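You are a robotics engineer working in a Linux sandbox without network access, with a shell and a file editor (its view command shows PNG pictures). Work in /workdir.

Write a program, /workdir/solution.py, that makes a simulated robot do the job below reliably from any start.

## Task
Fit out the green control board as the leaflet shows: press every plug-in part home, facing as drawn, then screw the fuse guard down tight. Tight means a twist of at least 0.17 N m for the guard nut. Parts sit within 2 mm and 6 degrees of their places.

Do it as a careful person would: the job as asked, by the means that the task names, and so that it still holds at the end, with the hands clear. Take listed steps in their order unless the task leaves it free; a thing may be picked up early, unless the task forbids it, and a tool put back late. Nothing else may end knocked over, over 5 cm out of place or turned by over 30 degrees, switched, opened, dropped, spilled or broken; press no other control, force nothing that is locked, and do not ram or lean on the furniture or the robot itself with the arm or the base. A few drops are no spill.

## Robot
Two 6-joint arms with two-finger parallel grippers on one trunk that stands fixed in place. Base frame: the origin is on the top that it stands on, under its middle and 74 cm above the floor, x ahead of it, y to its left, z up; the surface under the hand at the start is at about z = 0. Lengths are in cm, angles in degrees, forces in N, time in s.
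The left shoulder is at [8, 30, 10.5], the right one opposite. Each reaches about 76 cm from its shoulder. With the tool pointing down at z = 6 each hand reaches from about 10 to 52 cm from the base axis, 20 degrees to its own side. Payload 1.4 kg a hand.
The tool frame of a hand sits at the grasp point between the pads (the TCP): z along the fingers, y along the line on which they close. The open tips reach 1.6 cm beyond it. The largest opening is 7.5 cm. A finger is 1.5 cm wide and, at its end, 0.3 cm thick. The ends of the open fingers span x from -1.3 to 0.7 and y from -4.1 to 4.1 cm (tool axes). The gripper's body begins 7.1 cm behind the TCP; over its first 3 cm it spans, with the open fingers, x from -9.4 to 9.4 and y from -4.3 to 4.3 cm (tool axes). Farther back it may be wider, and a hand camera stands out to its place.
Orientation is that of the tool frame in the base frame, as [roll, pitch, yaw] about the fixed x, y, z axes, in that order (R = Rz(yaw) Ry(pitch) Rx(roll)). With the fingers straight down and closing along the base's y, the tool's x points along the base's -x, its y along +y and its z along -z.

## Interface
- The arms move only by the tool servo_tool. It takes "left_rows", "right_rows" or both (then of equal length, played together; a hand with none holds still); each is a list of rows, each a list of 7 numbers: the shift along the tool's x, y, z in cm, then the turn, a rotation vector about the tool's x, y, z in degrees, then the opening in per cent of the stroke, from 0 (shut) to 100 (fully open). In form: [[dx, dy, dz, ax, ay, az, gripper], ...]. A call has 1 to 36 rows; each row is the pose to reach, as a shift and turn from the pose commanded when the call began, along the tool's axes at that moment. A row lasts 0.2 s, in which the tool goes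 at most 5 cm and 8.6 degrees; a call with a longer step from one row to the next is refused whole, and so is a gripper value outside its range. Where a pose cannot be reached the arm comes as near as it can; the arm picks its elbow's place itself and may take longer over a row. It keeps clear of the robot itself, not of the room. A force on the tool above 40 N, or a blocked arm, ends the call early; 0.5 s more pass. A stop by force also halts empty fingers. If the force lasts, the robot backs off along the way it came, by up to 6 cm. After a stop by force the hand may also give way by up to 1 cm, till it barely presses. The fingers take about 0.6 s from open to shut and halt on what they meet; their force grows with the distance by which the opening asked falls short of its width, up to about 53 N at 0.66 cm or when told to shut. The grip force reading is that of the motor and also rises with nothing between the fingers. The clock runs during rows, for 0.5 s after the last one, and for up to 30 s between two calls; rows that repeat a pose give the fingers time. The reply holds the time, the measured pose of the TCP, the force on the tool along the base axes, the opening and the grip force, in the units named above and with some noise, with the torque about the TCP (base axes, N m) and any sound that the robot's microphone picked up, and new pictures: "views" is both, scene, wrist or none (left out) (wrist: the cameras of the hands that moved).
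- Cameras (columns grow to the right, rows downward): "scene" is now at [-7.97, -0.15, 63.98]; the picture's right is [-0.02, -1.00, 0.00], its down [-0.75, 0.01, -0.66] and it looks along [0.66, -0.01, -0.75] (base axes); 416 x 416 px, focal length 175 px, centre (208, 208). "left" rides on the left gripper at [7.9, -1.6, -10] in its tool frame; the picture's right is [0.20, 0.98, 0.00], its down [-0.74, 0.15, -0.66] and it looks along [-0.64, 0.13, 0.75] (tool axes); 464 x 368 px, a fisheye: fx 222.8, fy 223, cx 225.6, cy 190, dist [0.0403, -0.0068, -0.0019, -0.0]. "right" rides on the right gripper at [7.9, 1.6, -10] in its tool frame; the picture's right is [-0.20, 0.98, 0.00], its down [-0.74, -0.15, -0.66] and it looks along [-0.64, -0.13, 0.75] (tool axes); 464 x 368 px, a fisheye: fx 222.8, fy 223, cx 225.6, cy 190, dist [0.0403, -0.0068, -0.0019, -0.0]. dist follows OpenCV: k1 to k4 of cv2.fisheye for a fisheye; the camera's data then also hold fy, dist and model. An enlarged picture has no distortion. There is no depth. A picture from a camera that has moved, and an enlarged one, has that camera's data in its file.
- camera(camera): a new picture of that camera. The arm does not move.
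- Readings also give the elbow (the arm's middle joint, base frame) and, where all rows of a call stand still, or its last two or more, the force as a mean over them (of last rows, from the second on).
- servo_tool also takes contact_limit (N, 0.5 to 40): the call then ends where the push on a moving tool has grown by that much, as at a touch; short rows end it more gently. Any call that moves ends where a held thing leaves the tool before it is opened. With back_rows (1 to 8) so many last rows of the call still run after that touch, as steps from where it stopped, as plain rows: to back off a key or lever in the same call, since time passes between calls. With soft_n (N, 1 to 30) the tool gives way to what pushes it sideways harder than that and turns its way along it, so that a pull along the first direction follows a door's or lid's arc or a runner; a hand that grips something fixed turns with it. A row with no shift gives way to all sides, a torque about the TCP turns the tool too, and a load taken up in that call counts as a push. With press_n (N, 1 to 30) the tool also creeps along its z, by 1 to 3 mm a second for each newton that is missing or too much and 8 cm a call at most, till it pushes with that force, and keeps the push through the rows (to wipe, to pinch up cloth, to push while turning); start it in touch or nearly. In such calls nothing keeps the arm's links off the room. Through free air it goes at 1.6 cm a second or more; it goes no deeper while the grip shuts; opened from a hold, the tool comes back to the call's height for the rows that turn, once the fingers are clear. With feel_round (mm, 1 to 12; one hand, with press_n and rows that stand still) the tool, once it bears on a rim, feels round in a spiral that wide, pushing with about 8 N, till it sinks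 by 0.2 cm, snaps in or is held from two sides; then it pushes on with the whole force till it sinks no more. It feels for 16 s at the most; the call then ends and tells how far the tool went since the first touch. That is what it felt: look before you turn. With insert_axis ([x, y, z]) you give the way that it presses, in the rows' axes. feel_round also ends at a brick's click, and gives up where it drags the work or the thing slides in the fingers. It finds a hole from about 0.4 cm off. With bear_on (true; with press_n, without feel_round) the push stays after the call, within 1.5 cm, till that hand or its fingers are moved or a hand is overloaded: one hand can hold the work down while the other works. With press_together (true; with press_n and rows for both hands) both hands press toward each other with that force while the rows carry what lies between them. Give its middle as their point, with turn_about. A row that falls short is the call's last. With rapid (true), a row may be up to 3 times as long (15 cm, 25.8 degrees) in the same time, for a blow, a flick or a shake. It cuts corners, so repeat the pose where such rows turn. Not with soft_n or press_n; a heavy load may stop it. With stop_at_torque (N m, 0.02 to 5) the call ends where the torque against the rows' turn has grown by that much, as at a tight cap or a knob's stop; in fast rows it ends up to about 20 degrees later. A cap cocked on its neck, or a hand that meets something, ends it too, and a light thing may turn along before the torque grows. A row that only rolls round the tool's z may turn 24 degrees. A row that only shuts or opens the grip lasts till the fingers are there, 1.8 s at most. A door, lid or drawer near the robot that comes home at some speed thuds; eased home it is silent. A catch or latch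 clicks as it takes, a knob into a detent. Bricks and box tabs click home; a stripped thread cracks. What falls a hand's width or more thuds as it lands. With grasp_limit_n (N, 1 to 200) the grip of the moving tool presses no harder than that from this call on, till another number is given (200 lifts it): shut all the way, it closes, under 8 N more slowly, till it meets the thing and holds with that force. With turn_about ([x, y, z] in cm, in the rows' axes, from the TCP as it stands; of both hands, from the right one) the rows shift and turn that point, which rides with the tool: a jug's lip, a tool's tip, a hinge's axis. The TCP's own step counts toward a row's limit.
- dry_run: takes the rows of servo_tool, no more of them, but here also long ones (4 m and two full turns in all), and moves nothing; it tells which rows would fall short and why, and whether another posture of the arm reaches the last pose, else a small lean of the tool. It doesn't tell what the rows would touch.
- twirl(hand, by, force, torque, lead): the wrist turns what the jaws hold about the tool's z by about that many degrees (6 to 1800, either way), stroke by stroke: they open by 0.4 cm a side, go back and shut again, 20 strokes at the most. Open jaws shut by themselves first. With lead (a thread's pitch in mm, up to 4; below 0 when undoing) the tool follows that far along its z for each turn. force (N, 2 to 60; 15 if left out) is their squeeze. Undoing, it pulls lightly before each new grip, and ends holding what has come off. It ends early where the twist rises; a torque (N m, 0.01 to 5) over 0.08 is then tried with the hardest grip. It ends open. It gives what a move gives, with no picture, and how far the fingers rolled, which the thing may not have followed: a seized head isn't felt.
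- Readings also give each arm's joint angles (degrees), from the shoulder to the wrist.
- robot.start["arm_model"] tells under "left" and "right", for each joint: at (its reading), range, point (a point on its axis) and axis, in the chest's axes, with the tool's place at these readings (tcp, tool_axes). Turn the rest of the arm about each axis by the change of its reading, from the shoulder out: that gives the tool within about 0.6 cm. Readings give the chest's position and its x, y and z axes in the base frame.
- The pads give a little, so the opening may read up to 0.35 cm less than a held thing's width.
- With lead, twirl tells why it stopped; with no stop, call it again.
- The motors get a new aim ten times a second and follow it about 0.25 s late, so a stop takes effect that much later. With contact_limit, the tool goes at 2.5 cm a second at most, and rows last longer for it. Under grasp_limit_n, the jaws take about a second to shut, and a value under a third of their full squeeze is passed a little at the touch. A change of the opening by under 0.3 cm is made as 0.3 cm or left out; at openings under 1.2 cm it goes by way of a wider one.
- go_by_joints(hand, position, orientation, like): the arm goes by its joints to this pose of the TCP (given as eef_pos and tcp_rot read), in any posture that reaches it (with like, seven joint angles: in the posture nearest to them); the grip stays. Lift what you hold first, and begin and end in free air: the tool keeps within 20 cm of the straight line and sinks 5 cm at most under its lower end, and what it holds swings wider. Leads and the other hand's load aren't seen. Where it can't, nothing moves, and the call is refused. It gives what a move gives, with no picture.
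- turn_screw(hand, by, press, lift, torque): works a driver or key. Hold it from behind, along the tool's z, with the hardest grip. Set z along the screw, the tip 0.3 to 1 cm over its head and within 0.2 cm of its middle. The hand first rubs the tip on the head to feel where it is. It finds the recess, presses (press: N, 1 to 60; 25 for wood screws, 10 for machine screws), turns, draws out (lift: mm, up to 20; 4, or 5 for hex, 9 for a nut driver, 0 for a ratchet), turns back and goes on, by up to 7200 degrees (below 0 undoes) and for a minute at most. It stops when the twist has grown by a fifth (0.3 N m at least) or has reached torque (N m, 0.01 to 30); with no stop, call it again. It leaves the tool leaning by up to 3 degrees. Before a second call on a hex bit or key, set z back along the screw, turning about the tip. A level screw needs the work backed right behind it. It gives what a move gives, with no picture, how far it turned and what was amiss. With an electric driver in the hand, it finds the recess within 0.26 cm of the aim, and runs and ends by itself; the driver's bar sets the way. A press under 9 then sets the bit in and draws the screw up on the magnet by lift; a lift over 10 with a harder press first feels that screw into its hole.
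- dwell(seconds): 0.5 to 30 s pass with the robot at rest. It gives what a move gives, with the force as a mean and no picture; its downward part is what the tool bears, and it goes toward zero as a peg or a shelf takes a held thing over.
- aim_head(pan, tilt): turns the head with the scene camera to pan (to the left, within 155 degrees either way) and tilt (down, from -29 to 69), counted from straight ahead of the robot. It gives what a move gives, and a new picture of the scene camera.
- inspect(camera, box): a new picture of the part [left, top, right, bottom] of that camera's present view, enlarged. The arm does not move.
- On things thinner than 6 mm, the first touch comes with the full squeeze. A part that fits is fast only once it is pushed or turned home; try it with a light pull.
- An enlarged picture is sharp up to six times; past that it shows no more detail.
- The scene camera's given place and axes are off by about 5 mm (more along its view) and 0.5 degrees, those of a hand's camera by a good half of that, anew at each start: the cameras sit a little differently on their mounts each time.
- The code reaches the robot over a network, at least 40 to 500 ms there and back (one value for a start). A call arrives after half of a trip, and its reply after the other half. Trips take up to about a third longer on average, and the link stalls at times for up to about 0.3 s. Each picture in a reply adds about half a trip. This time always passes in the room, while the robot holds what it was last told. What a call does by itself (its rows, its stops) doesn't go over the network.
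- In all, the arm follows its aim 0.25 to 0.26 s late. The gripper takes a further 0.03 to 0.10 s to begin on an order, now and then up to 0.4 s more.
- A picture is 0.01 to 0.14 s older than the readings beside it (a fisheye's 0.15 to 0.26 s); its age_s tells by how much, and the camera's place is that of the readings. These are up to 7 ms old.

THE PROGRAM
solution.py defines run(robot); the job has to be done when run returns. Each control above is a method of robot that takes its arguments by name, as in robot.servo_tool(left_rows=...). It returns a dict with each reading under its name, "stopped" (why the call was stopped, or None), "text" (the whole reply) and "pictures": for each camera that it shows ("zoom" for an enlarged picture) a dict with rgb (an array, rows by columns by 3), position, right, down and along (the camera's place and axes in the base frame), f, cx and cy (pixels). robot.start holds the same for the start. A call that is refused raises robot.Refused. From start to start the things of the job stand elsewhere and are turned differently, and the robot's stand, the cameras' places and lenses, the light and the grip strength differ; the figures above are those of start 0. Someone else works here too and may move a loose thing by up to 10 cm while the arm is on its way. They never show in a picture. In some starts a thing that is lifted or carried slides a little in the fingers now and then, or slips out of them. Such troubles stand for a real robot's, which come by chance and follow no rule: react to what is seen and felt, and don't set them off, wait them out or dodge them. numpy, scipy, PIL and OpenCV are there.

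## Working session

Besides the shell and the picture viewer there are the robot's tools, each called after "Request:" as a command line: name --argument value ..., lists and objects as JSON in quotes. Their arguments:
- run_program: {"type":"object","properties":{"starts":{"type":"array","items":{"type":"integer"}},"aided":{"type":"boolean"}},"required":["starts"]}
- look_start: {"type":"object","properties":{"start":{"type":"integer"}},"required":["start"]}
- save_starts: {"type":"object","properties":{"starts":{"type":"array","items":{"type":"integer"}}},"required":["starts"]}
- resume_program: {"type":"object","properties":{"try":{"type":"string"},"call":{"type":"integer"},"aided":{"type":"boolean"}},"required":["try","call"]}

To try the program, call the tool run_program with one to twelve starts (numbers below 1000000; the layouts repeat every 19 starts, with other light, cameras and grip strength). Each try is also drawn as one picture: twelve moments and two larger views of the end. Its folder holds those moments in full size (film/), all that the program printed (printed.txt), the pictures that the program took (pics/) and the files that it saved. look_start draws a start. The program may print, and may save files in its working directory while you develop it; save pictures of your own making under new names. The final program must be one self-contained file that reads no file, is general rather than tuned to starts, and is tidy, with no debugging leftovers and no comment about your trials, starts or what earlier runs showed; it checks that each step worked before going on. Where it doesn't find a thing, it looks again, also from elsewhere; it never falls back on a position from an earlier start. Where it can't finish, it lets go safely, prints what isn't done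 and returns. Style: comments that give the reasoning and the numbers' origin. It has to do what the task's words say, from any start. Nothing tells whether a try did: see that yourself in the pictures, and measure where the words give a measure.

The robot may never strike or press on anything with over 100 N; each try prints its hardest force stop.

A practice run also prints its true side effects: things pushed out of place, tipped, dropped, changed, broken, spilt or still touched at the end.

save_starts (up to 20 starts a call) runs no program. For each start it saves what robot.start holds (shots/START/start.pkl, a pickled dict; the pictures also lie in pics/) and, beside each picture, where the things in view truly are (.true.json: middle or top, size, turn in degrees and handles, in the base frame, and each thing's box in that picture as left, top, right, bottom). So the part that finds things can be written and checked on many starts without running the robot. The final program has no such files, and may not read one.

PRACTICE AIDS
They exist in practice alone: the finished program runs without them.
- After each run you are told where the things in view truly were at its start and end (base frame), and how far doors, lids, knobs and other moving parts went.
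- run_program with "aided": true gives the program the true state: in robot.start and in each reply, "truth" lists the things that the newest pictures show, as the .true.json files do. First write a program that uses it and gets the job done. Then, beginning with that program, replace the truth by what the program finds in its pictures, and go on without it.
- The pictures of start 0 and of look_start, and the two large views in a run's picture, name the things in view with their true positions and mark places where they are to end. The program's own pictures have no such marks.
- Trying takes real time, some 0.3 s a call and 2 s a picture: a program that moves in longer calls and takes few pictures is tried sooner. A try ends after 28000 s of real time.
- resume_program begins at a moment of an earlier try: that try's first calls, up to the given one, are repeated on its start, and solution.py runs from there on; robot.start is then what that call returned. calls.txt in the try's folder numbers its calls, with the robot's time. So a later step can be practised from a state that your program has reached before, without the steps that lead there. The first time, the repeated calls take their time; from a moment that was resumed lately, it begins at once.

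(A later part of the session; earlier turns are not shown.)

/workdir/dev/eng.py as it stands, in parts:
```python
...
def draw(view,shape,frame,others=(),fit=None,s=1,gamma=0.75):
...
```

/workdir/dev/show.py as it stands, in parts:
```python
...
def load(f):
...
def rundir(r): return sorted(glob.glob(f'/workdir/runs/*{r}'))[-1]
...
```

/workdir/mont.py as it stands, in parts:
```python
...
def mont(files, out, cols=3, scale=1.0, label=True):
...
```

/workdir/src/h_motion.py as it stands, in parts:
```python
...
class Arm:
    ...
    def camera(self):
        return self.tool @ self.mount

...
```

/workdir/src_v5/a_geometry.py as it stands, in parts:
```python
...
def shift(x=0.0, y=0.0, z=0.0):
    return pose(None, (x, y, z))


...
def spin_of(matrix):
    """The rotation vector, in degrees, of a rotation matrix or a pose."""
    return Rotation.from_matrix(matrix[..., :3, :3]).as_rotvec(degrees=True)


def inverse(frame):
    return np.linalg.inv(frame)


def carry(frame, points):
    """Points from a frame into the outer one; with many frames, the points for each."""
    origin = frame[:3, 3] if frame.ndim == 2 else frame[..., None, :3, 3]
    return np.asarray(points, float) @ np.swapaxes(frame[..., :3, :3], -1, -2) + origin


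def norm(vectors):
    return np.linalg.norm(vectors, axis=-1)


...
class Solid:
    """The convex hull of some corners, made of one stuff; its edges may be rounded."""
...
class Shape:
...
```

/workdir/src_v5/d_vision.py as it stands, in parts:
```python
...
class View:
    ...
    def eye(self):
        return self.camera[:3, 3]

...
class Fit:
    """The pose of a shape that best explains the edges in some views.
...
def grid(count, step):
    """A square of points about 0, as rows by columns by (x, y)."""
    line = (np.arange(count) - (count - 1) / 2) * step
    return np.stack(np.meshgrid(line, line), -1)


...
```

View /workdir/tmp/a.png

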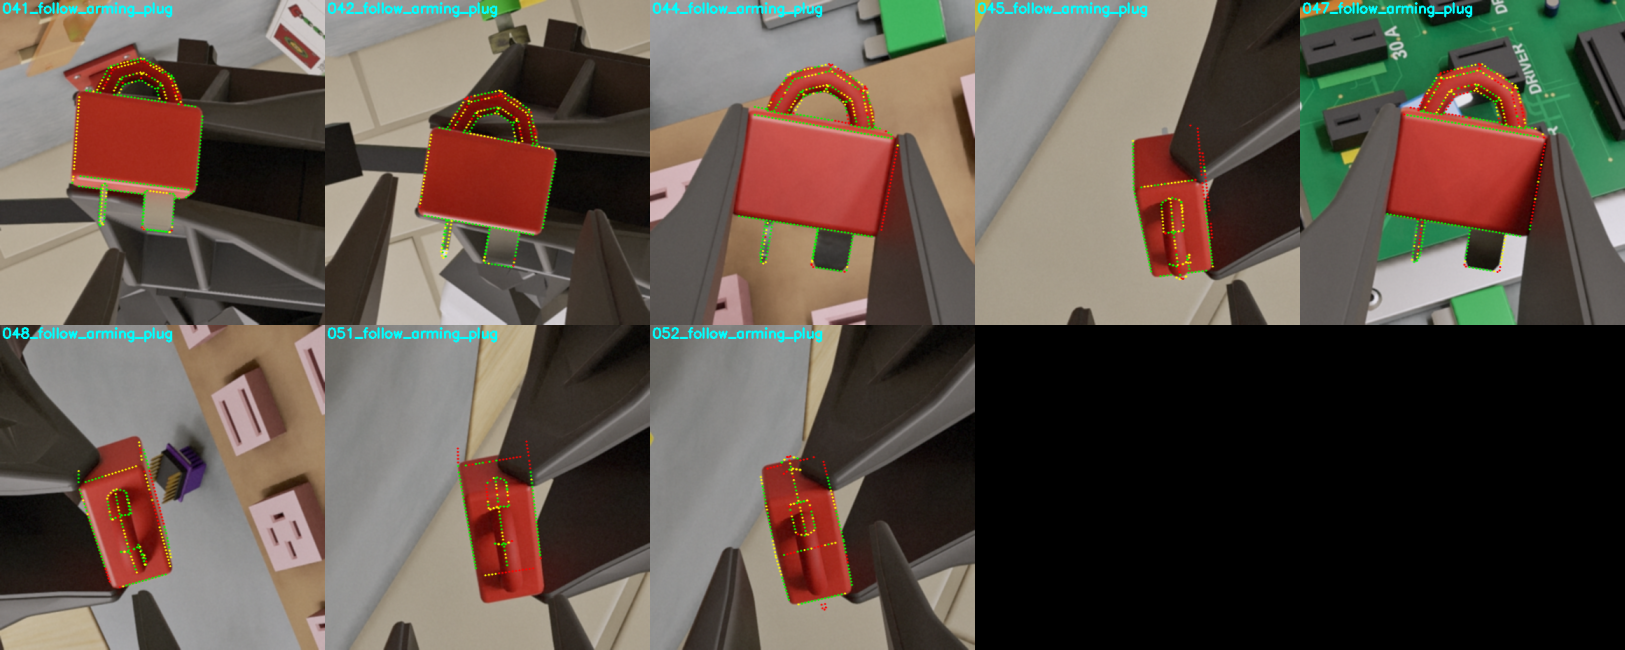

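```bash
cd /workdir && cat src/d_vision.py; sed -n 110,200p src/a_geometry.py
```

```text
# ----------------------------------------------------------------------------------------------
# Fitting shapes to pictures
# ----------------------------------------------------------------------------------------------

class View:
    """An enlarged (pinhole) picture, the pose of its camera and the colour of the mat in it."""

    def __init__(self, picture, camera, grey, mat="mat"):
        self.picture, self.camera, self.f, self.mat = picture, camera, picture["f"], STUFF_INDEX[mat]
        self.close = mat == "mat"
        self.centre = np.array([picture["cx"], picture["cy"]]) - 0.5
        self.rgb = cv2.GaussianBlur(picture["rgb"].astype(np.float32), (0, 0), 0.7) / np.float32(grey)
        self.size = np.array(self.rgb.shape[1::-1])
        # The root evens out the contrast of edges between dark and between bright things.
        self.tone = np.sqrt(self.rgb + 0.03)

    @property
    def eye(self):
        return self.camera[:3, 3]

    def project(self, points):
        local = (points - self.eye) @ self.camera[:3, :3]
        return self.f * local[..., :2] / np.maximum(local[..., 2:], 0.5) + self.centre

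    def rays(self, pixels):
        flat = (np.asarray(pixels, float) - self.centre) / self.f
        return unit(np.concatenate([flat, np.ones_like(flat[..., :1])], -1)) @ self.camera[:3, :3].T

    def inside(self, pixels, margin=0):
        return ((pixels >= margin) & (pixels <= self.size - 1 - margin)).all(-1)

    def scale(self, point):
        """Pixels per cm at a point."""
        return self.f / max((point - self.eye) @ self.camera[:3, 2], 1.0)

    def on_level(self, pixels, height=0.0):
        """Where the rays of these pixels meet a level plane."""
        rays = self.rays(pixels)
        return self.eye + rays * (height - self.eye[2]) / np.minimum(rays[..., 2:], -0.01)

    def cast(self, pixels, things):
        """For each pixel: distance, thing, face and stuff of what it shows (-1 for none)."""
        rays = self.rays(pixels)
        distance = np.full(len(rays), np.inf)
        which, face, stuff = np.full((3, len(rays)), -1)
        for i, (shape, frame) in enumerate(things):
            d, f = shape.cast(carry(inverse(frame), self.eye), rays @ frame[:3, :3])
            nearer = d < distance
            distance[nearer], which[nearer], face[nearer] = d[nearer], i, f[nearer]
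            stuff[nearer] = shape.stuff[f[nearer]]
        return distance, which, face, stuff


def sample(image, pixels):
    """The image at these points, between its pixels."""
    pixels = pixels.astype(np.float32)
    flat = pixels.reshape(len(pixels), -1, 2)
    out = cv2.remap(image, flat[..., 0], flat[..., 1], cv2.INTER_LINEAR, borderMode=cv2.BORDER_REPLICATE)
    return out.reshape(pixels.shape[:-1] + image.shape[2:])


class Outline:
    """Points on those edges of a shape that a view shows, with the stuff to either side."""

    def __init__(self, view, shape, frame, others=(), spacing=7.0):
        self.view = view
        eye = carry(inverse(frame), view.eye)
        front = shape.planes[:, :3] @ eye + shape.planes[:, 3] > 0
        edges = shape.edges[front[shape.edges[:, 2:]].any(1)]
        normals = shape.planes[edges[:, 2:], :3]
        rim = ~front[edges[:, 2:]].all(1)
        # The facets of a cylinder meet at a small angle and show only as its outline.
        keep = rim | ((normals[:, 0] * normals[:, 1]).sum(1) < 0.8)
        edges, normals, rim = edges[keep], normals[keep], rim[keep]
        ends = view.project(carry(frame, shape.corners[edges[:, :2]]))
        count = np.minimum(norm(ends[:, 1] - ends[:, 0]) / spacing + 0.6, 150).astype(int)
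        which = np.repeat(np.arange(len(edges)), count)
        along = (np.arange(len(which)) - np.repeat(np.cumsum(count) - count, count) + 0.5) / count[which]
        edges, normals, rim = edges[which], normals[which], rim[which]
        start, run = shape.corners[edges[:, 0]], shape.corners[edges[:, 1]] - shape.corners[edges[:, 0]]
        points, radius = start + along[:, None] * run, shape.radius[edges[:, 2]]
        pixels = view.project(carry(frame, points))
        keep = view.inside(pixels, 4) & (np.minimum(along, 1 - along) * norm(run) >= radius)
        keep &= (carry(frame, points) - view.eye) @ view.camera[:3, 2] > 2
        edges, normals, rim, points, radius, pixels, run, along = (
            a[keep] for a in (edges, normals, rim, points, radius, pixels, run, along))
        tangent = unit(view.project(carry(frame, points + 0.01 * unit(run))) - pixels)
        across = tangent[:, ::-1] * [1, -1]
        # What lies a little to each side tells whether the edge shows, and between which stuffs.
        sides = np.concatenate([pixels - 1.3 * across, pixels + 1.3 * across])
        distance, thing, face, stuff = (a.reshape(2, -1) for a in view.cast(sides, [(shape, frame), *others]))
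        face = np.where(thing == 0, face, -1)
        own = (face == edges[:, 2]) | (face == edges[:, 3])
        own |= (thing == 0) & (np.abs(distance - norm(points - eye)) < 0.12)
        hidden = (distance < norm(points - eye) - 0.4) & ~own
        alike = (thing == 0).all(0) & (stuff[0] == stuff[1])
        flush = alike & ((shape.planes[face[0], :3] * shape.planes[face[1], :3]).sum(1) > 0.8)
        keep = own.any(0) & ~hidden.any(0) & ~flush & ~PATCHY[shape.stuff[edges[:, 2]]]
        # A rounded edge shows inside the sharp one: where the ray grazes it, or halfway round.
        outward = normals.sum(1)
        graze = unit(np.cross(run, points - eye))
        graze *= np.sign((graze * outward).sum(1))[:, None]
        self.inset = (radius[:, None] * (np.where(rim[:, None], graze, unit(outward)) - outward))[keep]
        self.points, self.across = points[keep] + self.inset, across[keep]
        self.stuff = np.where(PATCHY[stuff], -1, stuff)[:, keep]
        self.edges, self.along, self.run = edges[keep], along[keep], unit(run[keep])
        self.weight = np.where(stuff[0] == stuff[1], np.where(radius > 0, 0.25, 0.4), 1.0)[keep]
        self.weight[(PATCHY[stuff] & (stuff >= 0)).any(0)[keep]] *= 0.3

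    def seek(self, frame, reach, vote=False):
        """Search across each edge, this many pixels to either side, for the likeliest step in colour.

        With vote, the steps first agree on one shift of the whole outline, which keeps an edge from
        settling on a gleam or shadow that happens to be near.
        """
        view = self.view
        pixels = view.project(carry(frame, self.points))
        steps = np.arange(-int(reach) - 4, int(reach) + 5)
        line = pixels[:, None] + steps[:, None] * self.across[:, None]
        aside = 1.5 * self.across[:, None, ::-1] * [1, -1]
        tone = (sample(view.tone, line - aside) + sample(view.tone, line) + sample(view.tone, line + aside)) / 3
        step = norm(tone[:, 2:] - tone[:, :-2])
        left, step, right = step[:, 2:-4], step[:, 3:-3], step[:, 4:-2]
        tints = tint(np.maximum(tone ** 2 - 0.03, 0))
        fit = 0
        for side, (near, far) in enumerate([(slice(1, -7), slice(7, -1)), (slice(7, -1), slice(1, -7))]):
            known = self.stuff[side] >= 0
            like = np.maximum(likeness(tints, self.stuff[side][:, None], view.close), -3)
            # Where nothing is known behind an outline, the stuff should at least end there.
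            ends = (self.stuff[1 - side] < 0)[:, None] * -0.4 * (like[:, far] + 3)
            fit = fit + known[:, None] * (like[:, near] + ends)
        steps = steps[4:-4]
        peak = (step >= left) & (step >= right) & (step >= 0.014) & view.inside(line[:, 4:-4], 2)
        trust = peak * np.minimum(step / 0.05, 1) * np.exp(0.6 * fit)
        away = steps / reach
        if vote:
            votes = cv2.dilate(np.float32(trust * np.sqrt(np.minimum(step, 0.25))), np.ones((1, 2 * int(reach / 8) + 1)))
            shifts = grid(17, int(reach) / 8).reshape(-1, 2)
            shifts = shifts[norm(shifts) <= int(reach)]
            columns = np.rint(self.across @ shifts.T).astype(int) + int(reach)
            tally = self.weight @ np.take_along_axis(cv2.blur(votes, (2 * int(reach / 12) + 1, 1)), columns, 1)
            agreed = shifts[(tally * (1 - 0.15 * (norm(shifts) / reach) ** 2)).argmax()]
            away = 2 * (steps - (self.across @ agreed)[:, None]) / reach
        score = np.where(peak, np.log(np.minimum(step, 0.25) + 0.01) + fit - 1.5 * away ** 2, -np.inf)
        best = np.arange(len(score)), score.argmax(1)
        bend = left[best] - 2 * step[best] + right[best]
        offset = steps[best[1]] + np.clip(0.5 * (left[best] - right[best]) / np.minimum(bend, -1e-6), -0.5, 0.5)
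        self.found = pixels + offset[:, None] * self.across
        self.trust = trust[best]

    def misses(self, frame):
        return ((self.found - self.view.project(carry(frame, self.points))) * self.across).sum(1)

    def borne(self, frame):
        """From 0 to 1: how well the picture bears each point out."""
        return np.minimum(2 * self.trust, 1) * np.exp(-(self.misses(frame) / 2.0) ** 2)

    def slopes(self, frame, pivot):
        """How each point moves across its edge for a shift (cm) and a turn (degrees) about the pivot."""
        view, points = self.view, carry(frame, self.points)
        local = (points - view.eye) @ view.camera[:3, :3]
        deep = -(self.across * local[:, :2]).sum(1) / local[:, 2]
        pull = np.column_stack([self.across, deep]) * (view.f / local[:, 2:]) @ view.camera[:3, :3].T
        return np.hstack([pull, np.radians(np.cross(points - pivot, pull))])


class Fit:
    """The pose of a shape that best explains the edges in some views.

    The search starts reach (cm) wide and narrows to about a pixel. The guess also acts as a prior,
    with these spreads (cm, degrees) along the given axes. With slack (cm), each view may see the
    shape that much shifted, as the arm's place is known no better. support is the share of the
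    shape's edges that the views bear out.
    """

    def __init__(self, views, shape, guess, others=(), reach=0.3, spread=(1, 1, 1, 15, 15, 15), axes=None,
                 pivot=None, slack=1e-4, spacing=7.0):
        frame, nudges = guess, np.zeros((len(views), 3))
        pivot = shape.middle if pivot is None else carry(inverse(guess), pivot)
        whiten = np.kron(np.eye(2), (np.eye(3) if axes is None else axes).T) / np.array(spread, float)[:, None]
        normal = prior = block_diag(whiten.T @ whiten, np.eye(nudges.size) / slack ** 2)
        widest = [max(reach * view.scale(carry(guess, pivot)), 3) for view in views]
        stages = 2 + int(np.log(max(widest) / 2.5) / np.log(1.8) + 0.3)
        for stage, reaches in enumerate(np.geomspace(widest, np.full(len(views), 2.5), stages)):
            outlines = [Outline(v, shape, shift(*n) @ frame, others, spacing) for v, n in zip(views, nudges)]
            seen = [(i, outline) for i, outline in enumerate(outlines) if len(outline.points)]
            for i, outline in seen:
                outline.seek(shift(*nudges[i]) @ frame, reaches[i], stage == 0 and reaches[i] > 5)
            for narrowing in (0.6, 0.4, 0.28):
                point = carry(frame, pivot)
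                drift = np.r_[point - carry(guess, pivot), spin_of(frame[:3, :3] @ guess[:3, :3].T), nudges.ravel()]
                normal, pull = prior.copy(), -prior @ drift
                for i, outline in seen:
                    miss, width = outline.misses(shift(*nudges[i]) @ frame), narrowing * reaches[i]
                    slopes = outline.slopes(frame, point)
                    slopes = np.hstack([slopes, np.kron(np.eye(len(views))[i], slopes[:, :3])])
                    # Neighbours on an edge err alike, so each counts as if it were good to 1.5 pixels only.
                    w = outline.weight * outline.trust / (1 + (miss / width) ** 2) ** 2 / max(1.5, 0.4 * width) ** 2
                    normal += slopes.T * w @ slopes
                    pull += slopes.T @ (w * miss)
                step = np.linalg.solve(normal, pull)
                frame = shift(*step[:3]) @ turned_about(frame, spin(step[3:6]), point)
                nudges += step[6:].reshape(-1, 3)
        self.views, self.shape, self.others = views, shape, others
        self.frame, self.frames = frame, [shift(*nudge) @ frame for nudge in nudges]
        self.pivot, self.covariance = carry(frame, pivot), np.linalg.inv(normal)[:6, :6]
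        self.count = sum(outline.weight @ outline.borne(self.frames[i]) for i, outline in seen)
        self.support = self.count / (sum(outline.weight.sum() for _, outline in seen) + 3)

    @cached_property
    def merit(self):
        """What speaks for the pose, in square cm a view: colours and edges that show, less those that don't."""
        total = 0.0
        for view, frame in zip(self.views, self.frames):
            middle = carry(frame, self.shape.middle)
            axes = swing(view.camera[:3, 2], middle - view.eye) @ view.camera[:3, :2]
            pixels = view.project(middle + grid(int(self.shape.reach / 0.04), 0.08).reshape(-1, 2) @ axes.T)
            distance, _, _, stuff = view.cast(pixels, [(self.shape, frame)])
            pixels, distance, stuff = (a[(stuff >= 0) & view.inside(pixels, 2)] for a in (pixels, distance, stuff))
            beyond, _, _, behind = view.cast(pixels, self.others)
            shown = distance < beyond + 0.3
            if shown.any():
                colours = sample(view.rgb, pixels[shown])
                total += 0.08 ** 2 * evidence(view, colours, [stuff[shown]], behind[shown]).sum()
            outline = Outline(view, self.shape, frame, self.others, 0.08 * view.scale(middle))
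            if len(outline.points):
                outline.seek(frame, 3)
                total += 0.08 * 0.3 * outline.weight @ (outline.borne(frame) - 0.3)
        return total / len(self.views)


def grid(count, step):
    """A square of points about 0, as rows by columns by (x, y)."""
    line = (np.arange(count) - (count - 1) / 2) * step
    return np.stack(np.meshgrid(line, line), -1)


def edge_field(image, contrast):
    """Each edge as (cos, sin) of twice its direction, so that crossing edges cancel."""
    gx, gy = (cv2.Sobel(image, cv2.CV_32F, *d, scale=1 / 8) for d in ((1, 0), (0, 1)))
    strength = (gx * gx + gy * gy).sum(-1, keepdims=True)
    return np.stack([(gx * gx - gy * gy).sum(-1), 2 * (gx * gy).sum(-1)], -1) / (strength + contrast ** 2)


class Gallery:
    """Coarse pictures of a shape from all round, to find its pose where nothing is known of it."""

    CELL, FINE, SIDES, ROLLS = 0.2, 3, 200, 24

    def __init__(self, shape):
        self.shape, self.stuffs = shape, np.unique(shape.stuff)
        self.cells = int(2 * shape.reach / self.CELL) + 1
        k = np.arange(self.SIDES) + 0.5
        height, around = 1 - 2 * k / self.SIDES, k * np.pi * (3 - np.sqrt(5))
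        flat = np.sqrt(1 - height ** 2)
        self.cameras = [swing(Z, d) for d in np.c_[flat * np.cos(around), flat * np.sin(around), height]]
        size = self.cells * self.FINE
        rays = unit(np.dstack([grid(size, self.CELL / self.FINE), np.full((size, size), 18.0)]).reshape(-1, 3))
        pictures = []
        for camera in self.cameras:
            face = shape.cast(shape.middle - 18.0 * camera[:, 2], rays @ camera.T)[1].reshape(size, size)
            cover = ((shape.stuff[face][..., None] == self.stuffs) & (face >= 0)[..., None]).astype(np.float32)
            sharp = cover[..., ~PATCHY[self.stuffs]]
            shading = (0.15 * shape.planes[face, :3] * sharp.sum(-1, keepdims=True)).astype(np.float32)
            edges = edge_field(cv2.GaussianBlur(np.dstack([sharp, shading]), (0, 0), 0.8), 0.12)
            pictures.append(self.shrunk(np.dstack([cover, edges])).ravel())
        self.pictures = np.array(pictures)

    def shrunk(self, image):
        size = len(image) // self.FINE
        return image.reshape(size, self.FINE, size, self.FINE, -1).mean((1, 3))

    def guesses(self, view, place, span, others, count):
        """The best few distinct poses, with the shape's middle within span of a place."""
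        camera = swing(view.camera[:3, 2], place - view.eye) @ view.camera[:3, :3]
        stride, steps = 1, int(span / self.CELL)
        if steps > 5:
            stride, steps = 2, steps // 2
        size = (self.cells + 2 * steps * stride) * self.FINE
        pitch, wide = self.CELL / self.FINE, int(size * 1.42) // 2 * 2
        pixels = view.project(place + grid(wide, pitch) @ camera[:, :2].T)
        blur = max(0.4 * pitch * view.scale(place), 0.1)
        rgb = sample(cv2.GaussianBlur(view.rgb, (0, 0), blur), pixels)
        distance, _, _, behind = (np.kron(a.reshape(wide // 2, -1), np.ones((2, 2), int))
                                  for a in view.cast(pixels[::2, ::2].reshape(-1, 2), others))
        hidden = distance < norm(place - view.eye) - 1.2
        clear = view.inside(pixels, 2) & (cv2.dilate(hidden.astype(np.uint8), np.ones((5, 5))) == 0)
        # An edge counts three times as much as a cell of the right colour.
        edges = 3 * edge_field(np.sqrt(rgb + 0.03), 0.025)
        field = np.dstack([*evidence(view, rgb, self.stuffs, behind), edges]) * clear[..., None]
        field = [np.ascontiguousarray(f, np.float32) for f in np.moveaxis(field, -1, 0)]
        found = []
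        for roll in np.arange(self.ROLLS) * 360 / self.ROLLS:
            points = grid(size, 1) @ spin(roll * Z)[:2, :2].T + (wide - 1) / 2
            turned = self.shrunk(np.dstack([sample(f, points) for f in field]))
            turned[..., -2:] = turned[..., -2:] @ spin(2 * roll * Z)[:2, :2]
            windows = sliding_window_view(turned, (self.cells, self.cells), (0, 1))[::stride, ::stride]
            scores = self.pictures @ np.moveaxis(windows, 2, -1).reshape(-1, self.pictures.shape[1]).T
            offsets = grid(2 * steps + 1, stride * self.CELL).reshape(-1, 2)[scores.argmax(1)]
            found += [(score, side, roll, offset) for side, (score, offset) in enumerate(zip(scores.max(1), offsets))]
        frames = []
        for _, side, roll, offset in sorted(found, key=lambda f: -f[0])[:40 * count]:
            rolled = camera @ spin(roll * Z)
            frame = pose(rolled @ self.cameras[side].T, place + rolled[:, :2] @ offset) @ shift(*-self.shape.middle)
            if all(self.shape.differ(frame, other) > 24 for other in frames):
                frames.append(frame)
                if len(frames) == count:
                    break
        return frames


@lru_cache(None)
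def gallery(shape):
    return Gallery(shape)


def grounded(shape, frame, eye, terrain):
    """The pose that looks the same from the eye, with the shape resting on the terrain."""
    shifts = np.outer(np.arange(-3, 3.01, 0.1), unit(carry(frame, shape.middle) - eye))
    over = terrain.over(carry(frame, skin(shape)) + shifts[:, None], -0.2).min(1)
    return shift(*shifts[np.argmax(over <= 0)]) @ frame if over[0] > 0 >= over[-1] else frame


def recognise(views, shape, place, span, others, seeds=(), count=8, slack=1e-4, depth=1.5, terrain=None):
    """The best fit of a shape whose middle lies within span of a place, however it is turned.

    A gallery tells nothing of distance, so a thing that lies on a terrain is tried there.
    """
    guesses = list(seeds)
    for view in views:
        frames = gallery(shape).guesses(view, place, span, others, count)
        if terrain:
            frames = [grounded(shape, frame, view.eye, terrain) for frame in frames] + frames[:2 * len(views) - 2]
        guesses += frames
    fits = [Fit(views, shape, guess, others, 0.3 if len(views) == 1 else 0.5, (1.5, 1.5, depth, 20, 20, 20),
                swing(Z, place - views[0].eye), slack=slack, spacing=max(0.15 * views[0].scale(place), 2.5))
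            for guess in guesses]
    return max(fits, key=lambda fit: fit.merit)


def find_flat(view, shape, stuffs, others, around=(35, 0), span=(40, 80), yaws=range(0, 360, 5)):
    """The pose of a big thing that lies flat, by laying its top view over that of the table."""
    cell, cells = 0.4, int(2 * shape.reach / 0.4) + 8
    height = shape.solids[0].corners[:, 2].max()
    spots = grid(cells, cell).reshape(-1, 2)
    face = shape.cast(200 * Z, unit(np.c_[spots, np.full(len(spots), height - 200)]))[1].reshape(cells, cells)
    # Round the thing its main stuff has to end, or any large patch of that colour would do.
    rim = (cv2.dilate((face >= 0).astype(np.uint8), np.ones((9, 9))) > 0) & (face < 0)
    tops = [((shape.stuff[face] == STUFF_INDEX[group[0]]) & (face >= 0)).astype(np.float32) for group in stuffs]
    tops[0] -= rim
    axes = [np.arange(a - s - cells * cell / 2, a + s + cells * cell / 2, cell) for a, s in zip(around, span)]
    points = np.stack(np.meshgrid(*axes, [height]), -1)[:, :, 0]
    pixels = view.project(points)
    shown = view.inside(pixels) & (view.cast(pixels.reshape(-1, 2), others)[1] < 0).reshape(pixels.shape[:2])
    tints = tint(sample(view.rgb, pixels))
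    maps = [np.float32(shown * (np.exp(np.max([likeness(tints, STUFF_INDEX[s]) for s in group], 0)) - 0.4))
            for group in stuffs]
    best = -np.inf, None
    for yaw in yaws:
        spots = grid(cells, 1) @ spin(yaw * Z)[:2, :2] + (cells - 1) / 2
        scores = sum(cv2.matchTemplate(seen, sample(top, spots), cv2.TM_CCORR) for seen, top in zip(maps, tops))
        if scores.max() > best[0]:
            row, column = np.unravel_index(scores.argmax(), scores.shape)
            best = scores.max(), pose(spin(yaw * Z), (*points[row, column, :2] + (cells - 1) * cell / 2, 0))
    return best[1]


def box(stuff, size, z, at=(0, 0), radius=0.0):
    """A box of this size in x and y, between two heights."""
    return Solid([(at[0] + i * size[0] / 2, at[1] + j * size[1] / 2, k)
                  for i in (-1, 1) for j in (-1, 1) for k in z], stuff, radius)


def rod(stuff, diameter, z, at=(0, 0), sides=16):
    """An upright cylinder, as a prism of the same mean width."""
    r = diameter * np.pi / (2 * sides * np.sin(np.pi / sides))
    return Solid([(at[0] + r * np.cos(a), at[1] + r * np.sin(a), k)
                  for a in np.arange(sides) * 2 * np.pi / sides for k in z], stuff)


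class Shape:
    def __init__(self, solids, alike=()):
        """alike: the turns about its middle that leave it as it is."""
        self.solids = solids
        faces = np.cumsum([0] + [len(s.planes) for s in solids])
        corners = np.cumsum([0] + [len(s.corners) for s in solids])
        self.first = faces[:-1]
        self.planes = np.vstack([s.planes for s in solids])
        self.corners = np.vstack([s.corners for s in solids])
        self.stuff = np.repeat([STUFF_INDEX[s.stuff] for s in solids], np.diff(faces))
        self.radius = np.repeat([s.radius for s in solids], np.diff(faces))
        self.edges = np.vstack([s.edges + [c, c, f, f] for s, c, f in zip(solids, corners, faces)])
        self.low, self.high = self.corners.min(0), self.corners.max(0)
        self.middle = (self.low + self.high) / 2
        self.reach = norm(self.corners - self.middle).max()
        self.alike = np.array([turned_about(np.eye(4), r, self.middle) for r in (np.eye(3), *alike)])

    def cast(self, origin, rays):
        """Distance along each ray to the first face that it meets, and that face (-1: none)."""
        distance, face = np.full(len(rays), np.inf), np.full(len(rays), -1)
        rays = rays.astype(np.float32)
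        to_middle = self.middle - origin
        near = np.flatnonzero(to_middle @ to_middle - (rays @ to_middle) ** 2 < self.reach ** 2)
        if not len(near):
            return distance, face
        slope = self.planes[:, :3].astype(np.float32) @ rays[near].T
        slope[np.abs(slope) < 1e-7] = 1e-7
        cross = (-(self.planes[:, :3] @ origin + self.planes[:, 3])).astype(np.float32)[:, None] / slope
        enter, leave = np.where(slope < 0, cross, -np.inf), np.where(slope > 0, cross, np.inf)
        for first, solid in zip(self.first, self.solids):
            rows = slice(first, first + len(solid.planes))
            t = enter[rows].max(0)
            hit = np.flatnonzero((t > 0) & (t <= leave[rows].min(0)) & (t < distance[near]))
            if len(hit):
                distance[near[hit]] = t[hit]
                face[near[hit]] = first + enter[rows][:, hit].argmax(0)
        return distance, face

    def differ(self, a, b):
        """The angle between two poses, as far as it shows."""
        traces = (a[:3, :3] * (b @ self.alike)[:, :3, :3]).sum((1, 2))
        return np.degrees(np.arccos(np.clip((traces.max() - 1) / 2, -1, 1)))

    def clearance(self, points):
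        """How far each point lies outside (below 0: inside). Near corners it errs on the safe side."""
        heights = self.planes[:, :3].astype(np.float32) @ points.T.astype(np.float32)
        heights += self.planes[:, 3:].astype(np.float32)
        return np.min([heights[f:f + len(s.planes)].max(0) for f, s in zip(self.first, self.solids)], 0)

    def skin(self, spacing):
        """Points along the edges and over the faces, about this far apart."""
        points = []
        for solid in self.solids:
            for a, b in solid.corners[solid.edges[:, :2]]:
                points.append(np.linspace(a, b, int(norm(b - a) / spacing) + 2))
            for plane in solid.planes:
                rim = solid.corners[np.abs(solid.corners @ plane[:3] + plane[3]) < 1e-4]
                axes = swing(Z, plane[:3])[:, :2]
                flat = (rim - rim[0]) @ axes
                grid = np.meshgrid(*[np.arange(a + spacing, b, spacing) for a, b in zip(flat.min(0), flat.max(0))])
                grid = rim[0] + np.stack(grid, -1).reshape(-1, 2) @ axes.T
                points.append(grid[(grid @ solid.planes[:, :3].T + solid.planes[:, 3]).max(1) < 1e-4])
        points = np.vstack(points)
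        points = points[self.clearance(points) > -0.02]
        return points[np.unique(np.round(points / (0.6 * spacing)), axis=0, return_index=True)[1]]


@lru_cache(None)
def skin(shape, spacing=0.3):
    return shape.skin(spacing)
```

```bash
cd /workdir && cat src/j_calibration.py; sed -n '/^def /,$p' src/b_colours.py
```

```text
# ----------------------------------------------------------------------------------------------
# Calibration
# ----------------------------------------------------------------------------------------------

class Calibration:
    """Each joint reads up to 4 degrees off, and each camera sits a few millimetres off its given place.

    Pictures of the board from many postures, and of the fingers, tell both, and where the board is.
    """

    # How far each unknown may be off. The board lies flat, so only its x, y and yaw are unknown.
    BOARD_SPREAD = [3, 3, 3]
    ARM_SPREAD = [0.6, 0.8, 0.9, 2, 2, 2.5,  # joint offsets
                  0.1, 0.1, 0.1, 0.15, 0.15, 0.3,  # gear play
                  0.3, 0.3, 0.3, 0.3, 0.3, 0.3,  # the camera's mount
                  0.12, 0.12, 0.12]  # the hand's place at the start
    # At the start the hand is where it is read, whatever the joints' offsets, but for this sag.
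    SAG = np.array([0.08, 0, -0.33])

    def __init__(self, arms, board):
        self.sightings, self.board, self.first_guess = {arm: [] for arm in arms}, board, board.frame
        self.spread = np.array(self.BOARD_SPREAD + self.ARM_SPREAD * len(arms))
        self.values = np.zeros(len(self.spread))

    def add(self, arm, fit):
        """A fit, just made, of the board or of the hand's own fingers."""
        floor = np.diag([0.04] * 3 + [0.12] * 3) ** 2
        weights = np.linalg.inv(np.linalg.cholesky(4 * fit.covariance + floor))
        seen = inverse(fit.views[0].camera) @ fit.frame
        self.sightings[arm].append((arm.read, arm.pull, fit.shape is self.board.shape, seen, fit.frame, fit.pivot, weights))

    def count(self, arm):
        return sum(of_board for _, _, of_board, *_ in self.sightings[arm])

    def unpack(self, values):
        arms = {}
        for arm, own in zip(self.sightings, values[3:].reshape(len(self.sightings), -1)):
            offsets, play, shifted, turned, place = np.split(own, [6, 12, 15, 18])
            read, true = tool_at(BASES[arm.name], np.array([arm.home, arm.home + offsets]))[:, :3, 3]
            arms[arm] = (BASES[arm.name] + read - true + self.SAG + place, offsets, PLAY + play,
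                         arm.given_mount @ pose(spin(turned), shifted))
        return shift(*values[:2]) @ self.first_guess @ turn(values[2] * Z), arms

    def misses(self, values):
        board, arms = self.unpack(values)
        misses = [values / self.spread]
        for arm, (base, offsets, play, mount) in arms.items():
            if self.sightings[arm]:
                read, pull, of_board, seen, frame, pivot, weights = map(np.array, zip(*self.sightings[arm]))
                tool = tool_at(base, read + offsets - play * pull)
                thing = np.where(of_board[:, None, None], board, tool)
                error = frame @ inverse(thing) @ tool @ mount @ seen @ inverse(frame)
                error = np.c_[carry(error, pivot[:, None])[:, 0] - pivot, spin_of(error)]
                misses.append((weights @ error[..., None]).ravel())
        return np.concatenate(misses)

    def solve(self):
        """Gauss-Newton steps, in which a sighting that is far off counts for less."""
        for _ in range(3):
            misses = self.misses(self.values)
            slopes = np.array([self.misses(self.values + 1e-3 * d) - misses for d in np.eye(len(self.values))]) / 1e-3
            weighted = slopes / np.hypot(1, misses / 2.5)
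            self.values = self.values - np.linalg.solve(weighted @ slopes.T, weighted @ misses)
        self.board.frame, arms = self.unpack(self.values)
        for arm, errors in arms.items():
            arm.base, arm.offsets, arm.gear_play, arm.mount = errors
        trace("calibration", np.sqrt((self.misses(self.values)[len(self.values):] ** 2).mean()), self.values[:3], *[a.offsets for a in arms])
def tint(rgb):
    """Hue, saturation and brightness of colours that are scaled so that the mat is (1, 1, 1)."""
    high, low = rgb.max(-1), rgb.min(-1)
    hue = cv2.cvtColor(rgb.reshape(-1, 1, 3), cv2.COLOR_RGB2HSV)[..., 0].reshape(high.shape)
    return hue, (high - low) / (high + 0.06), high + 0.02


def likeness(tints, stuff, close=False):
    """How well the colours go with one stuff, or an array of stuffs: 0 at best, else below."""
    hue, saturation, brightness = tints
    grain = 0.025 / brightness

    def miss(table):
        mean, spread, pale, rich, dark, bright = np.moveaxis(table[stuff], -1, 0)
        return (((hue - mean + 180) % 360 - 180) ** 2 / (spread ** 2 + (50 * grain / (saturation + 0.02)) ** 2)
                + (saturation - np.clip(saturation, pale, rich)) ** 2 / (0.035 ** 2 + grain ** 2)
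                + (np.log(brightness / np.clip(brightness, dark, bright)) / 0.13) ** 2)

    return -0.5 * (np.minimum(miss(STUFF_TABLE), miss(SHADED_TABLE) + 0.6) if close else miss(STUFF_TABLE))


def evidence(view, rgb, stuffs, behind):
    """From -1 to 1, for each stuff and colour: is it that, rather than the table or the stuff behind?"""
    tints = tint(rgb)
    ground = np.exp(np.maximum(likeness(tints, view.mat), likeness(tints, np.where(behind < 0, STUFF_INDEX["bench"], behind))))
    out = np.exp([likeness(tints, stuff, view.close) for stuff in stuffs]) * (2 - ground) - 1
    return np.array([np.where(PATCHY[stuff], np.maximum(o, -0.1), o) for stuff, o in zip(stuffs, out)])
```

```bash
cd /workdir/dev && cat > h1.py <<'E'
from show import *
def joined(*models):
    return Shape([Solid(carry(f,s.corners),s.stuff,s.radius) for sh,f in models for s in sh.solids])
ims=[]
for run in sys.argv[1:]:
  for f in sorted(glob.glob(rundir(run)+'/d/*follow*')):
    d=load(f); fing=[(s,fr) for s,fr in d['others'] if len(s.solids)==12 and s.solids[0].stuff=='finger']
    if len(fing)!=2: continue
    v=d['views'][0]; mid=carry(d['guess'],d['shape'].middle)
    own=min(fing,key=lambda m:norm(m[1][:3,3]-v.picture['tool'][:3,3])); oth=[m for m in fing if m is not own][0]
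    if norm(oth[1][:3,3]-mid)>5 or norm(own[1][:3,3]-mid)<2.0 and norm(own[1][:3,3]-mid)<norm(oth[1][:3,3]-mid): continue
    t=time.time(); S=joined((d['shape'],np.eye(4)),(oth[0],inverse(d['guess'])@oth[1]))
    fits=[Fit([v],S,shift(*v.camera[:3,:2]@o)@d['guess'],[own],.6,(.7,.7,.7,2,2,2),pivot=mid) for o in grid(3,.7).reshape(-1,2)]
    b=max(fits,key=lambda f:f.count); b=Fit([v],S,b.frame,[own],.25,(.7,.7,.7,2,2,2),pivot=mid)
    R=v.camera[:3,:3]
    print(run[-2:],os.path.basename(f)[1:22].ljust(22),'old',((carry(d['frame'],d['shape'].middle)-mid)@R).round(2),'new',((carry(b.frame,d['shape'].middle)-mid)@R).round(2),(spin_of(b.frame@inverse(d['guess']))@R).round(1),'sup %.2f'%b.support,'sd',np.sqrt(np.diag(R.T@b.covariance[:3,:3]@R)).round(2),'%.1f'%(time.time()-t))
    ims.append(draw(v,S,b.frame,[own]))
mont(ims[:24],'/workdir/tmp/a.png',6,.62)
E
python h1.py 018_start21 018_start22 018_start27
```

```text
21 041_follow_arming_plu  old [-0.65 -0.55 -0.26] new [-0.62 -0.54 -0.4 ] [-0.5  0.1 -1.7] sup 0.57 sd [0.01 0.01 0.04] 0.8
21 042_follow_arming_plu  old [-0.06  0.15  0.06] new [-0.03  0.07  0.3 ] [1.1 2.5 1.4] sup 0.47 sd [0.01 0.01 0.05] 1.0
21 045_follow_arming_plu  old [ 0.79  0.75 -0.05] new [0.81 0.64 0.64] [2.  0.5 3.8] sup 0.42 sd [0.01 0.03 0.09] 0.6
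21 048_follow_arming_plu  old [-0.69  0.46 -0.42] new [-0.68  0.29  0.2 ] [ 2.2  0.6 -5.1] sup 0.47 sd [0.01 0.02 0.07] 0.7
21 051_follow_arming_plu  old [ 0.3   0.14 -0.18] new [0.48 0.46 1.36] [-0.2  1.7  3.3] sup 0.47 sd [0.01 0.02 0.1 ] 0.8
21 052_follow_arming_plu  old [-0.1   0.62  0.52] new [0.6  0.61 0.16] [ 1.1  1.  -0.4] sup 0.53 sd [0.01 0.01 0.15] 0.8
21 062_follow_arming_plu  old [0.46 0.51 0.32] new [0.52 0.31 1.49] [0.6 4.8 1.4] sup 0.61 sd [0.01 0.02 0.08] 0.7
21 063_follow_arming_plu  old [-0.25 -0.08  0.12] new [-0.24 -0.19  1.2 ] [4.7 2.3 1.8] sup 0.55 sd [0.01 0.02 0.08] 0.7
27 035_follow_yellow_fus  old [ 0.16  0.13 -0.29] new [ 0.16  0.18 -0.19] [-2.3  2.8  1.6] sup 0.63 sd [0.01 0.03 0.14] 0.5
27 036_follow_yellow_fus  old [ 0.12  0.13 -0.14] new [0.12 0.1  0.49] [-2.9  4.8  1.7] sup 0.66 sd [0.01 0.02 0.12] 0.5
27 050_follow_driver.pkl  old [-0.27 -0.02  0.05] new [-0.27 -0.03  0.07] [ 0.2 -2.9 -1.6] sup 0.61 sd [0.   0.02 0.05] 0.9
27 051_follow_driver.pkl  old [-0.17 -0.01  0.  ] new [-0.18  0.   -0.11] [ 1.1 -0.  -0.6] sup 0.62 sd [0.   0.01 0.04] 0.9
```

View /workdir/tmp/a.png

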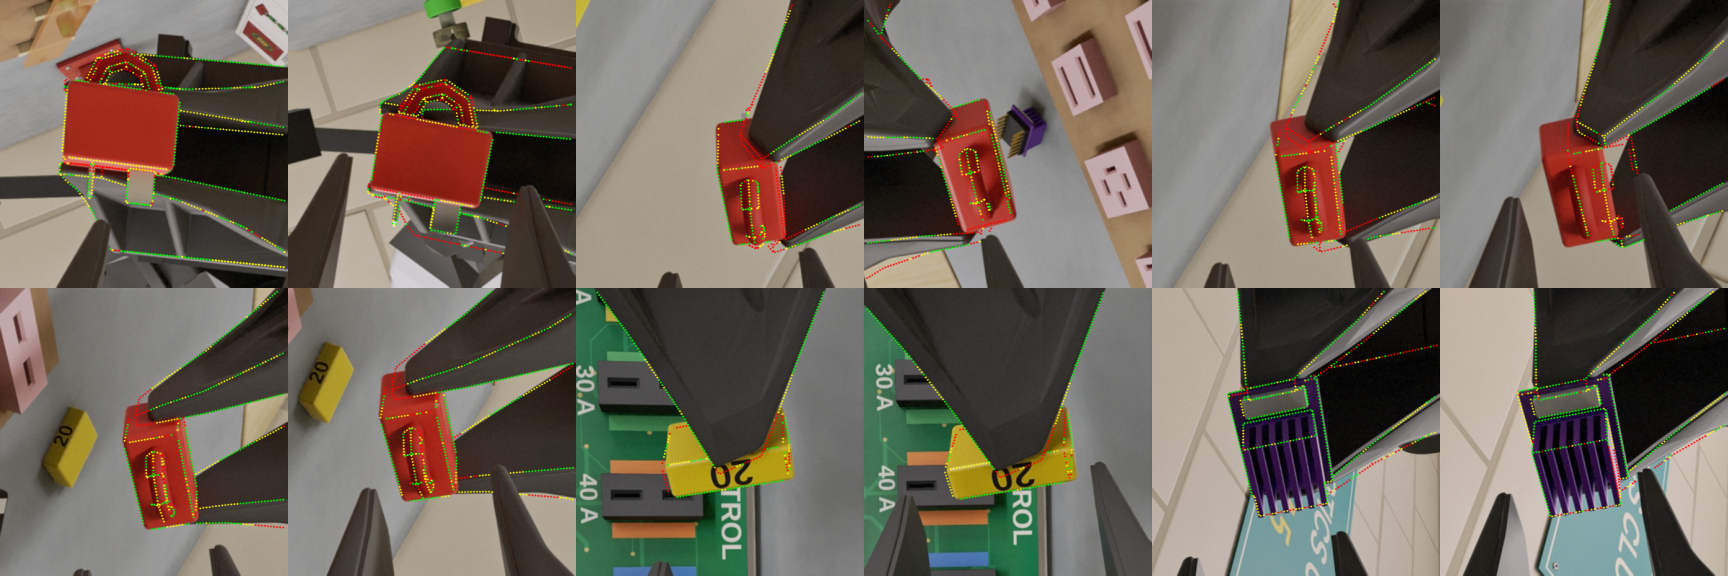

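```bash
cd /workdir && for s in 21 22 24 27; do echo "== $s"; W=170 ./L 018_start$s | grep -E 'calibration|fingers sup' | awk '/#/{printf "%s ", ($4=="fingers"?"f":"") $NF; next}{l=$0} END{print ""; print l}'; W=170 ./L 018_start$s | grep -E ' take ' | awk '{$1="";$2="";$3="";print}' | sed 's/\] \[.*//; s/\[//' | awk '{printf "(%.1f %.1f %.1f) ",$1,$2,$3}'; echo;  W=170 ./L 018_start$s | grep -E 'board off' | sed 's/.*off//; s/\] \[.*/]/' | tr '\n' ' '; echo; done; cd dev; python show.py 018_start21 fingers 43 44 61 x0.6
```

```text
== 21
0.88 0.79 f0.75 0.81 f0.82 0.78 0.78 f0.83 0.81 f0.86 0.78 0.85 0.83 f0.83 0.80 f0.85 0.82 0.85 f0.82 0.79 f0.86 0.82 
  78 c62 calibration 0.80 [-0.14  0.28 -0.8 ] [-0.45  0.17  0.41  1.85  2.12  0.99] [-0.53  0.1  -0.06  2.12 -1.36 -5.31]
(0.2 -0.3 0.7) (-0.1 0.1 0.0) (-0.1 -0.1 0.3) (0.0 0.0 -0.0) (-0.4 0.1 -0.8) (-0.1 -0.0 0.1) (-0.0 -0.3 1.1) (-0.0 -0.2 0.9) (-0.1 -0.1 0.3) (0.8 -0.3 0.1) (-0.1 -0.3 -0.3) (0.3 0.1 0.1) (0.6 -0.1 0.5) (0.1 0.0 -0.3) (0.1 -0.2 0.1) (0.0 0.1 -0.1) (0.0 0.0 0.0) (-0.3 -0.3 0.1) (0.2 0.2 0.1) (0.6 0.1 1.1) (0.9 0.7 0.7) (0.7 -0.4 0.8) (0.0 0.0 0.0) (0.9 0.1 0.8) (0.9 0.3 0.9) (0.8 0.2 0.7) (0.9 0.2 0.8) (0.8 0.1 0.9) (0.7 0.2 0.9) (0.8 0.1 0.9) (0.6 0.1 0.9) (0.0 0.0 0.0) 
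 [0.04 0.06 0.14]  [-0.15 -0.01  0.13] 
== 22
0.77 0.82 f0.73 0.80 f0.83 0.62 0.76 f0.78 0.75 f0.86 0.78 0.87 0.83 f0.73 0.78 f0.84 0.80 0.83 f0.77 0.56 f0.82 0.76 
  70 c60 calibration 1.22 [-0.54 -0.95 -0.68] [ 1.39 -0.46 -0.67  4.95 -2.14  2.69] [-0.31  0.09  0.62  0.39 -0.43  2.92]
(0.1 -0.0 0.1) (0.1 -0.1 0.1) (-0.0 -0.4 -0.0) (0.0 0.2 -0.1) (-0.1 0.1 -0.3) (-0.0 -0.0 -0.0) (-0.1 0.1 -0.2) (0.0 -0.1 -0.0) 
 [-0.1  -0.01 -0.02]  [-0.12  0.01  0.02]  [-0.04  0.03 -0.12]  [-0.11  0.19 -0.04]  [ 0.01 -0.06 -0.03]  [-0.1  -0.02 -0.  ]  [0.07 0.   0.04]  [-0.11 -0.01 -0.22]  [-0.21  0.11 -0.33]  [ 0.06  0.2  -0.12]  [ 0.09  0.05 -0.04]  [-0.02  0.03  0.03] 
== 24
0.85 0.82 f0.77 0.82 f0.85 0.84 0.79 f0.75 0.81 f0.80 0.80 0.83 0.82 f0.78 0.80 f0.86 0.76 0.74 f0.83 0.77 f0.81 0.53 
  84 c61 calibration 1.22 [-0.16 -0.11 -0.07] [ 0.38  0.28 -0.65  2.23 -0.24 -0.85] [-0.17 -0.14  0.23  5.19 -0.41  2.71]
(0.0 0.0 0.0) (0.0 0.2 -0.0) (0.0 -0.1 0.1) (-0.1 -0.1 0.0) (0.1 -0.1 0.1) (0.4 -0.1 0.2) (-0.0 -0.0 -0.0) (0.0 0.1 0.5) (-0.0 -0.1 -0.1) (-0.0 -0.2 0.0) (-0.1 0.2 -0.1) (-0.1 -0.1 -0.3) (0.1 0.1 0.2) (-0.2 -0.2 0.4) (-0.0 -0.0 0.3) (0.0 -0.1 -0.5) (0.1 0.2 0.2) 
 [-0.08  0.2   0.23]  [-0.15  0.01  0.19]  [-0.06  0.2   0.25]  [-0.27 -0.07  0.16]  [-0.05  0.21  0.34]  [-0.06  0.21  0.26]  [-0.2  -0.03  0.22]  [-0.06  0.3   0.21]  [0.01 0.32 0.22]  [-0.03  0.03  0.13]  [-0.11  0.12  0.33]  [-0.11  0.02  0.31]  [-0.08  0.07  0.33]  [-0.15  0.06  0.31]  [-0.11  0.05  0.3 ]  [-0.06  0.07  0.33]  [-0.18 -0.1   0.19] 
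== 27
0.86 0.83 f0.71 0.81 f0.84 0.78 0.79 f0.80 0.72 f0.84 0.78 0.87 0.87 f0.71 0.83 f0.85 0.79 0.75 f0.82 0.82 f0.82 0.83 
  92 c59 calibration 1.24 [0.65 0.44 0.11] [ 0.28  0.17 -0.5   2.01 -0.64  1.34] [-0.63  0.36 -0.2  -0.53 -0.   -0.26]
(0.1 -0.0 -0.2) (0.1 0.1 -0.1) (0.1 -0.1 0.3) (0.1 -0.1 0.1) (-0.0 -0.0 0.0) (0.2 0.0 -0.0) (0.2 0.0 -0.1) (0.1 -0.0 -0.1) (-0.3 -0.2 0.1) (0.1 -0.1 -0.1) 
 [0.09 0.07 0.22]  [ 0.21 -0.36  0.22]  [0.06 0.13 0.32]  [ 0.09 -0.18  0.27]  [ 0.06 -0.11  0.36]  [0.   0.   0.39] 
```

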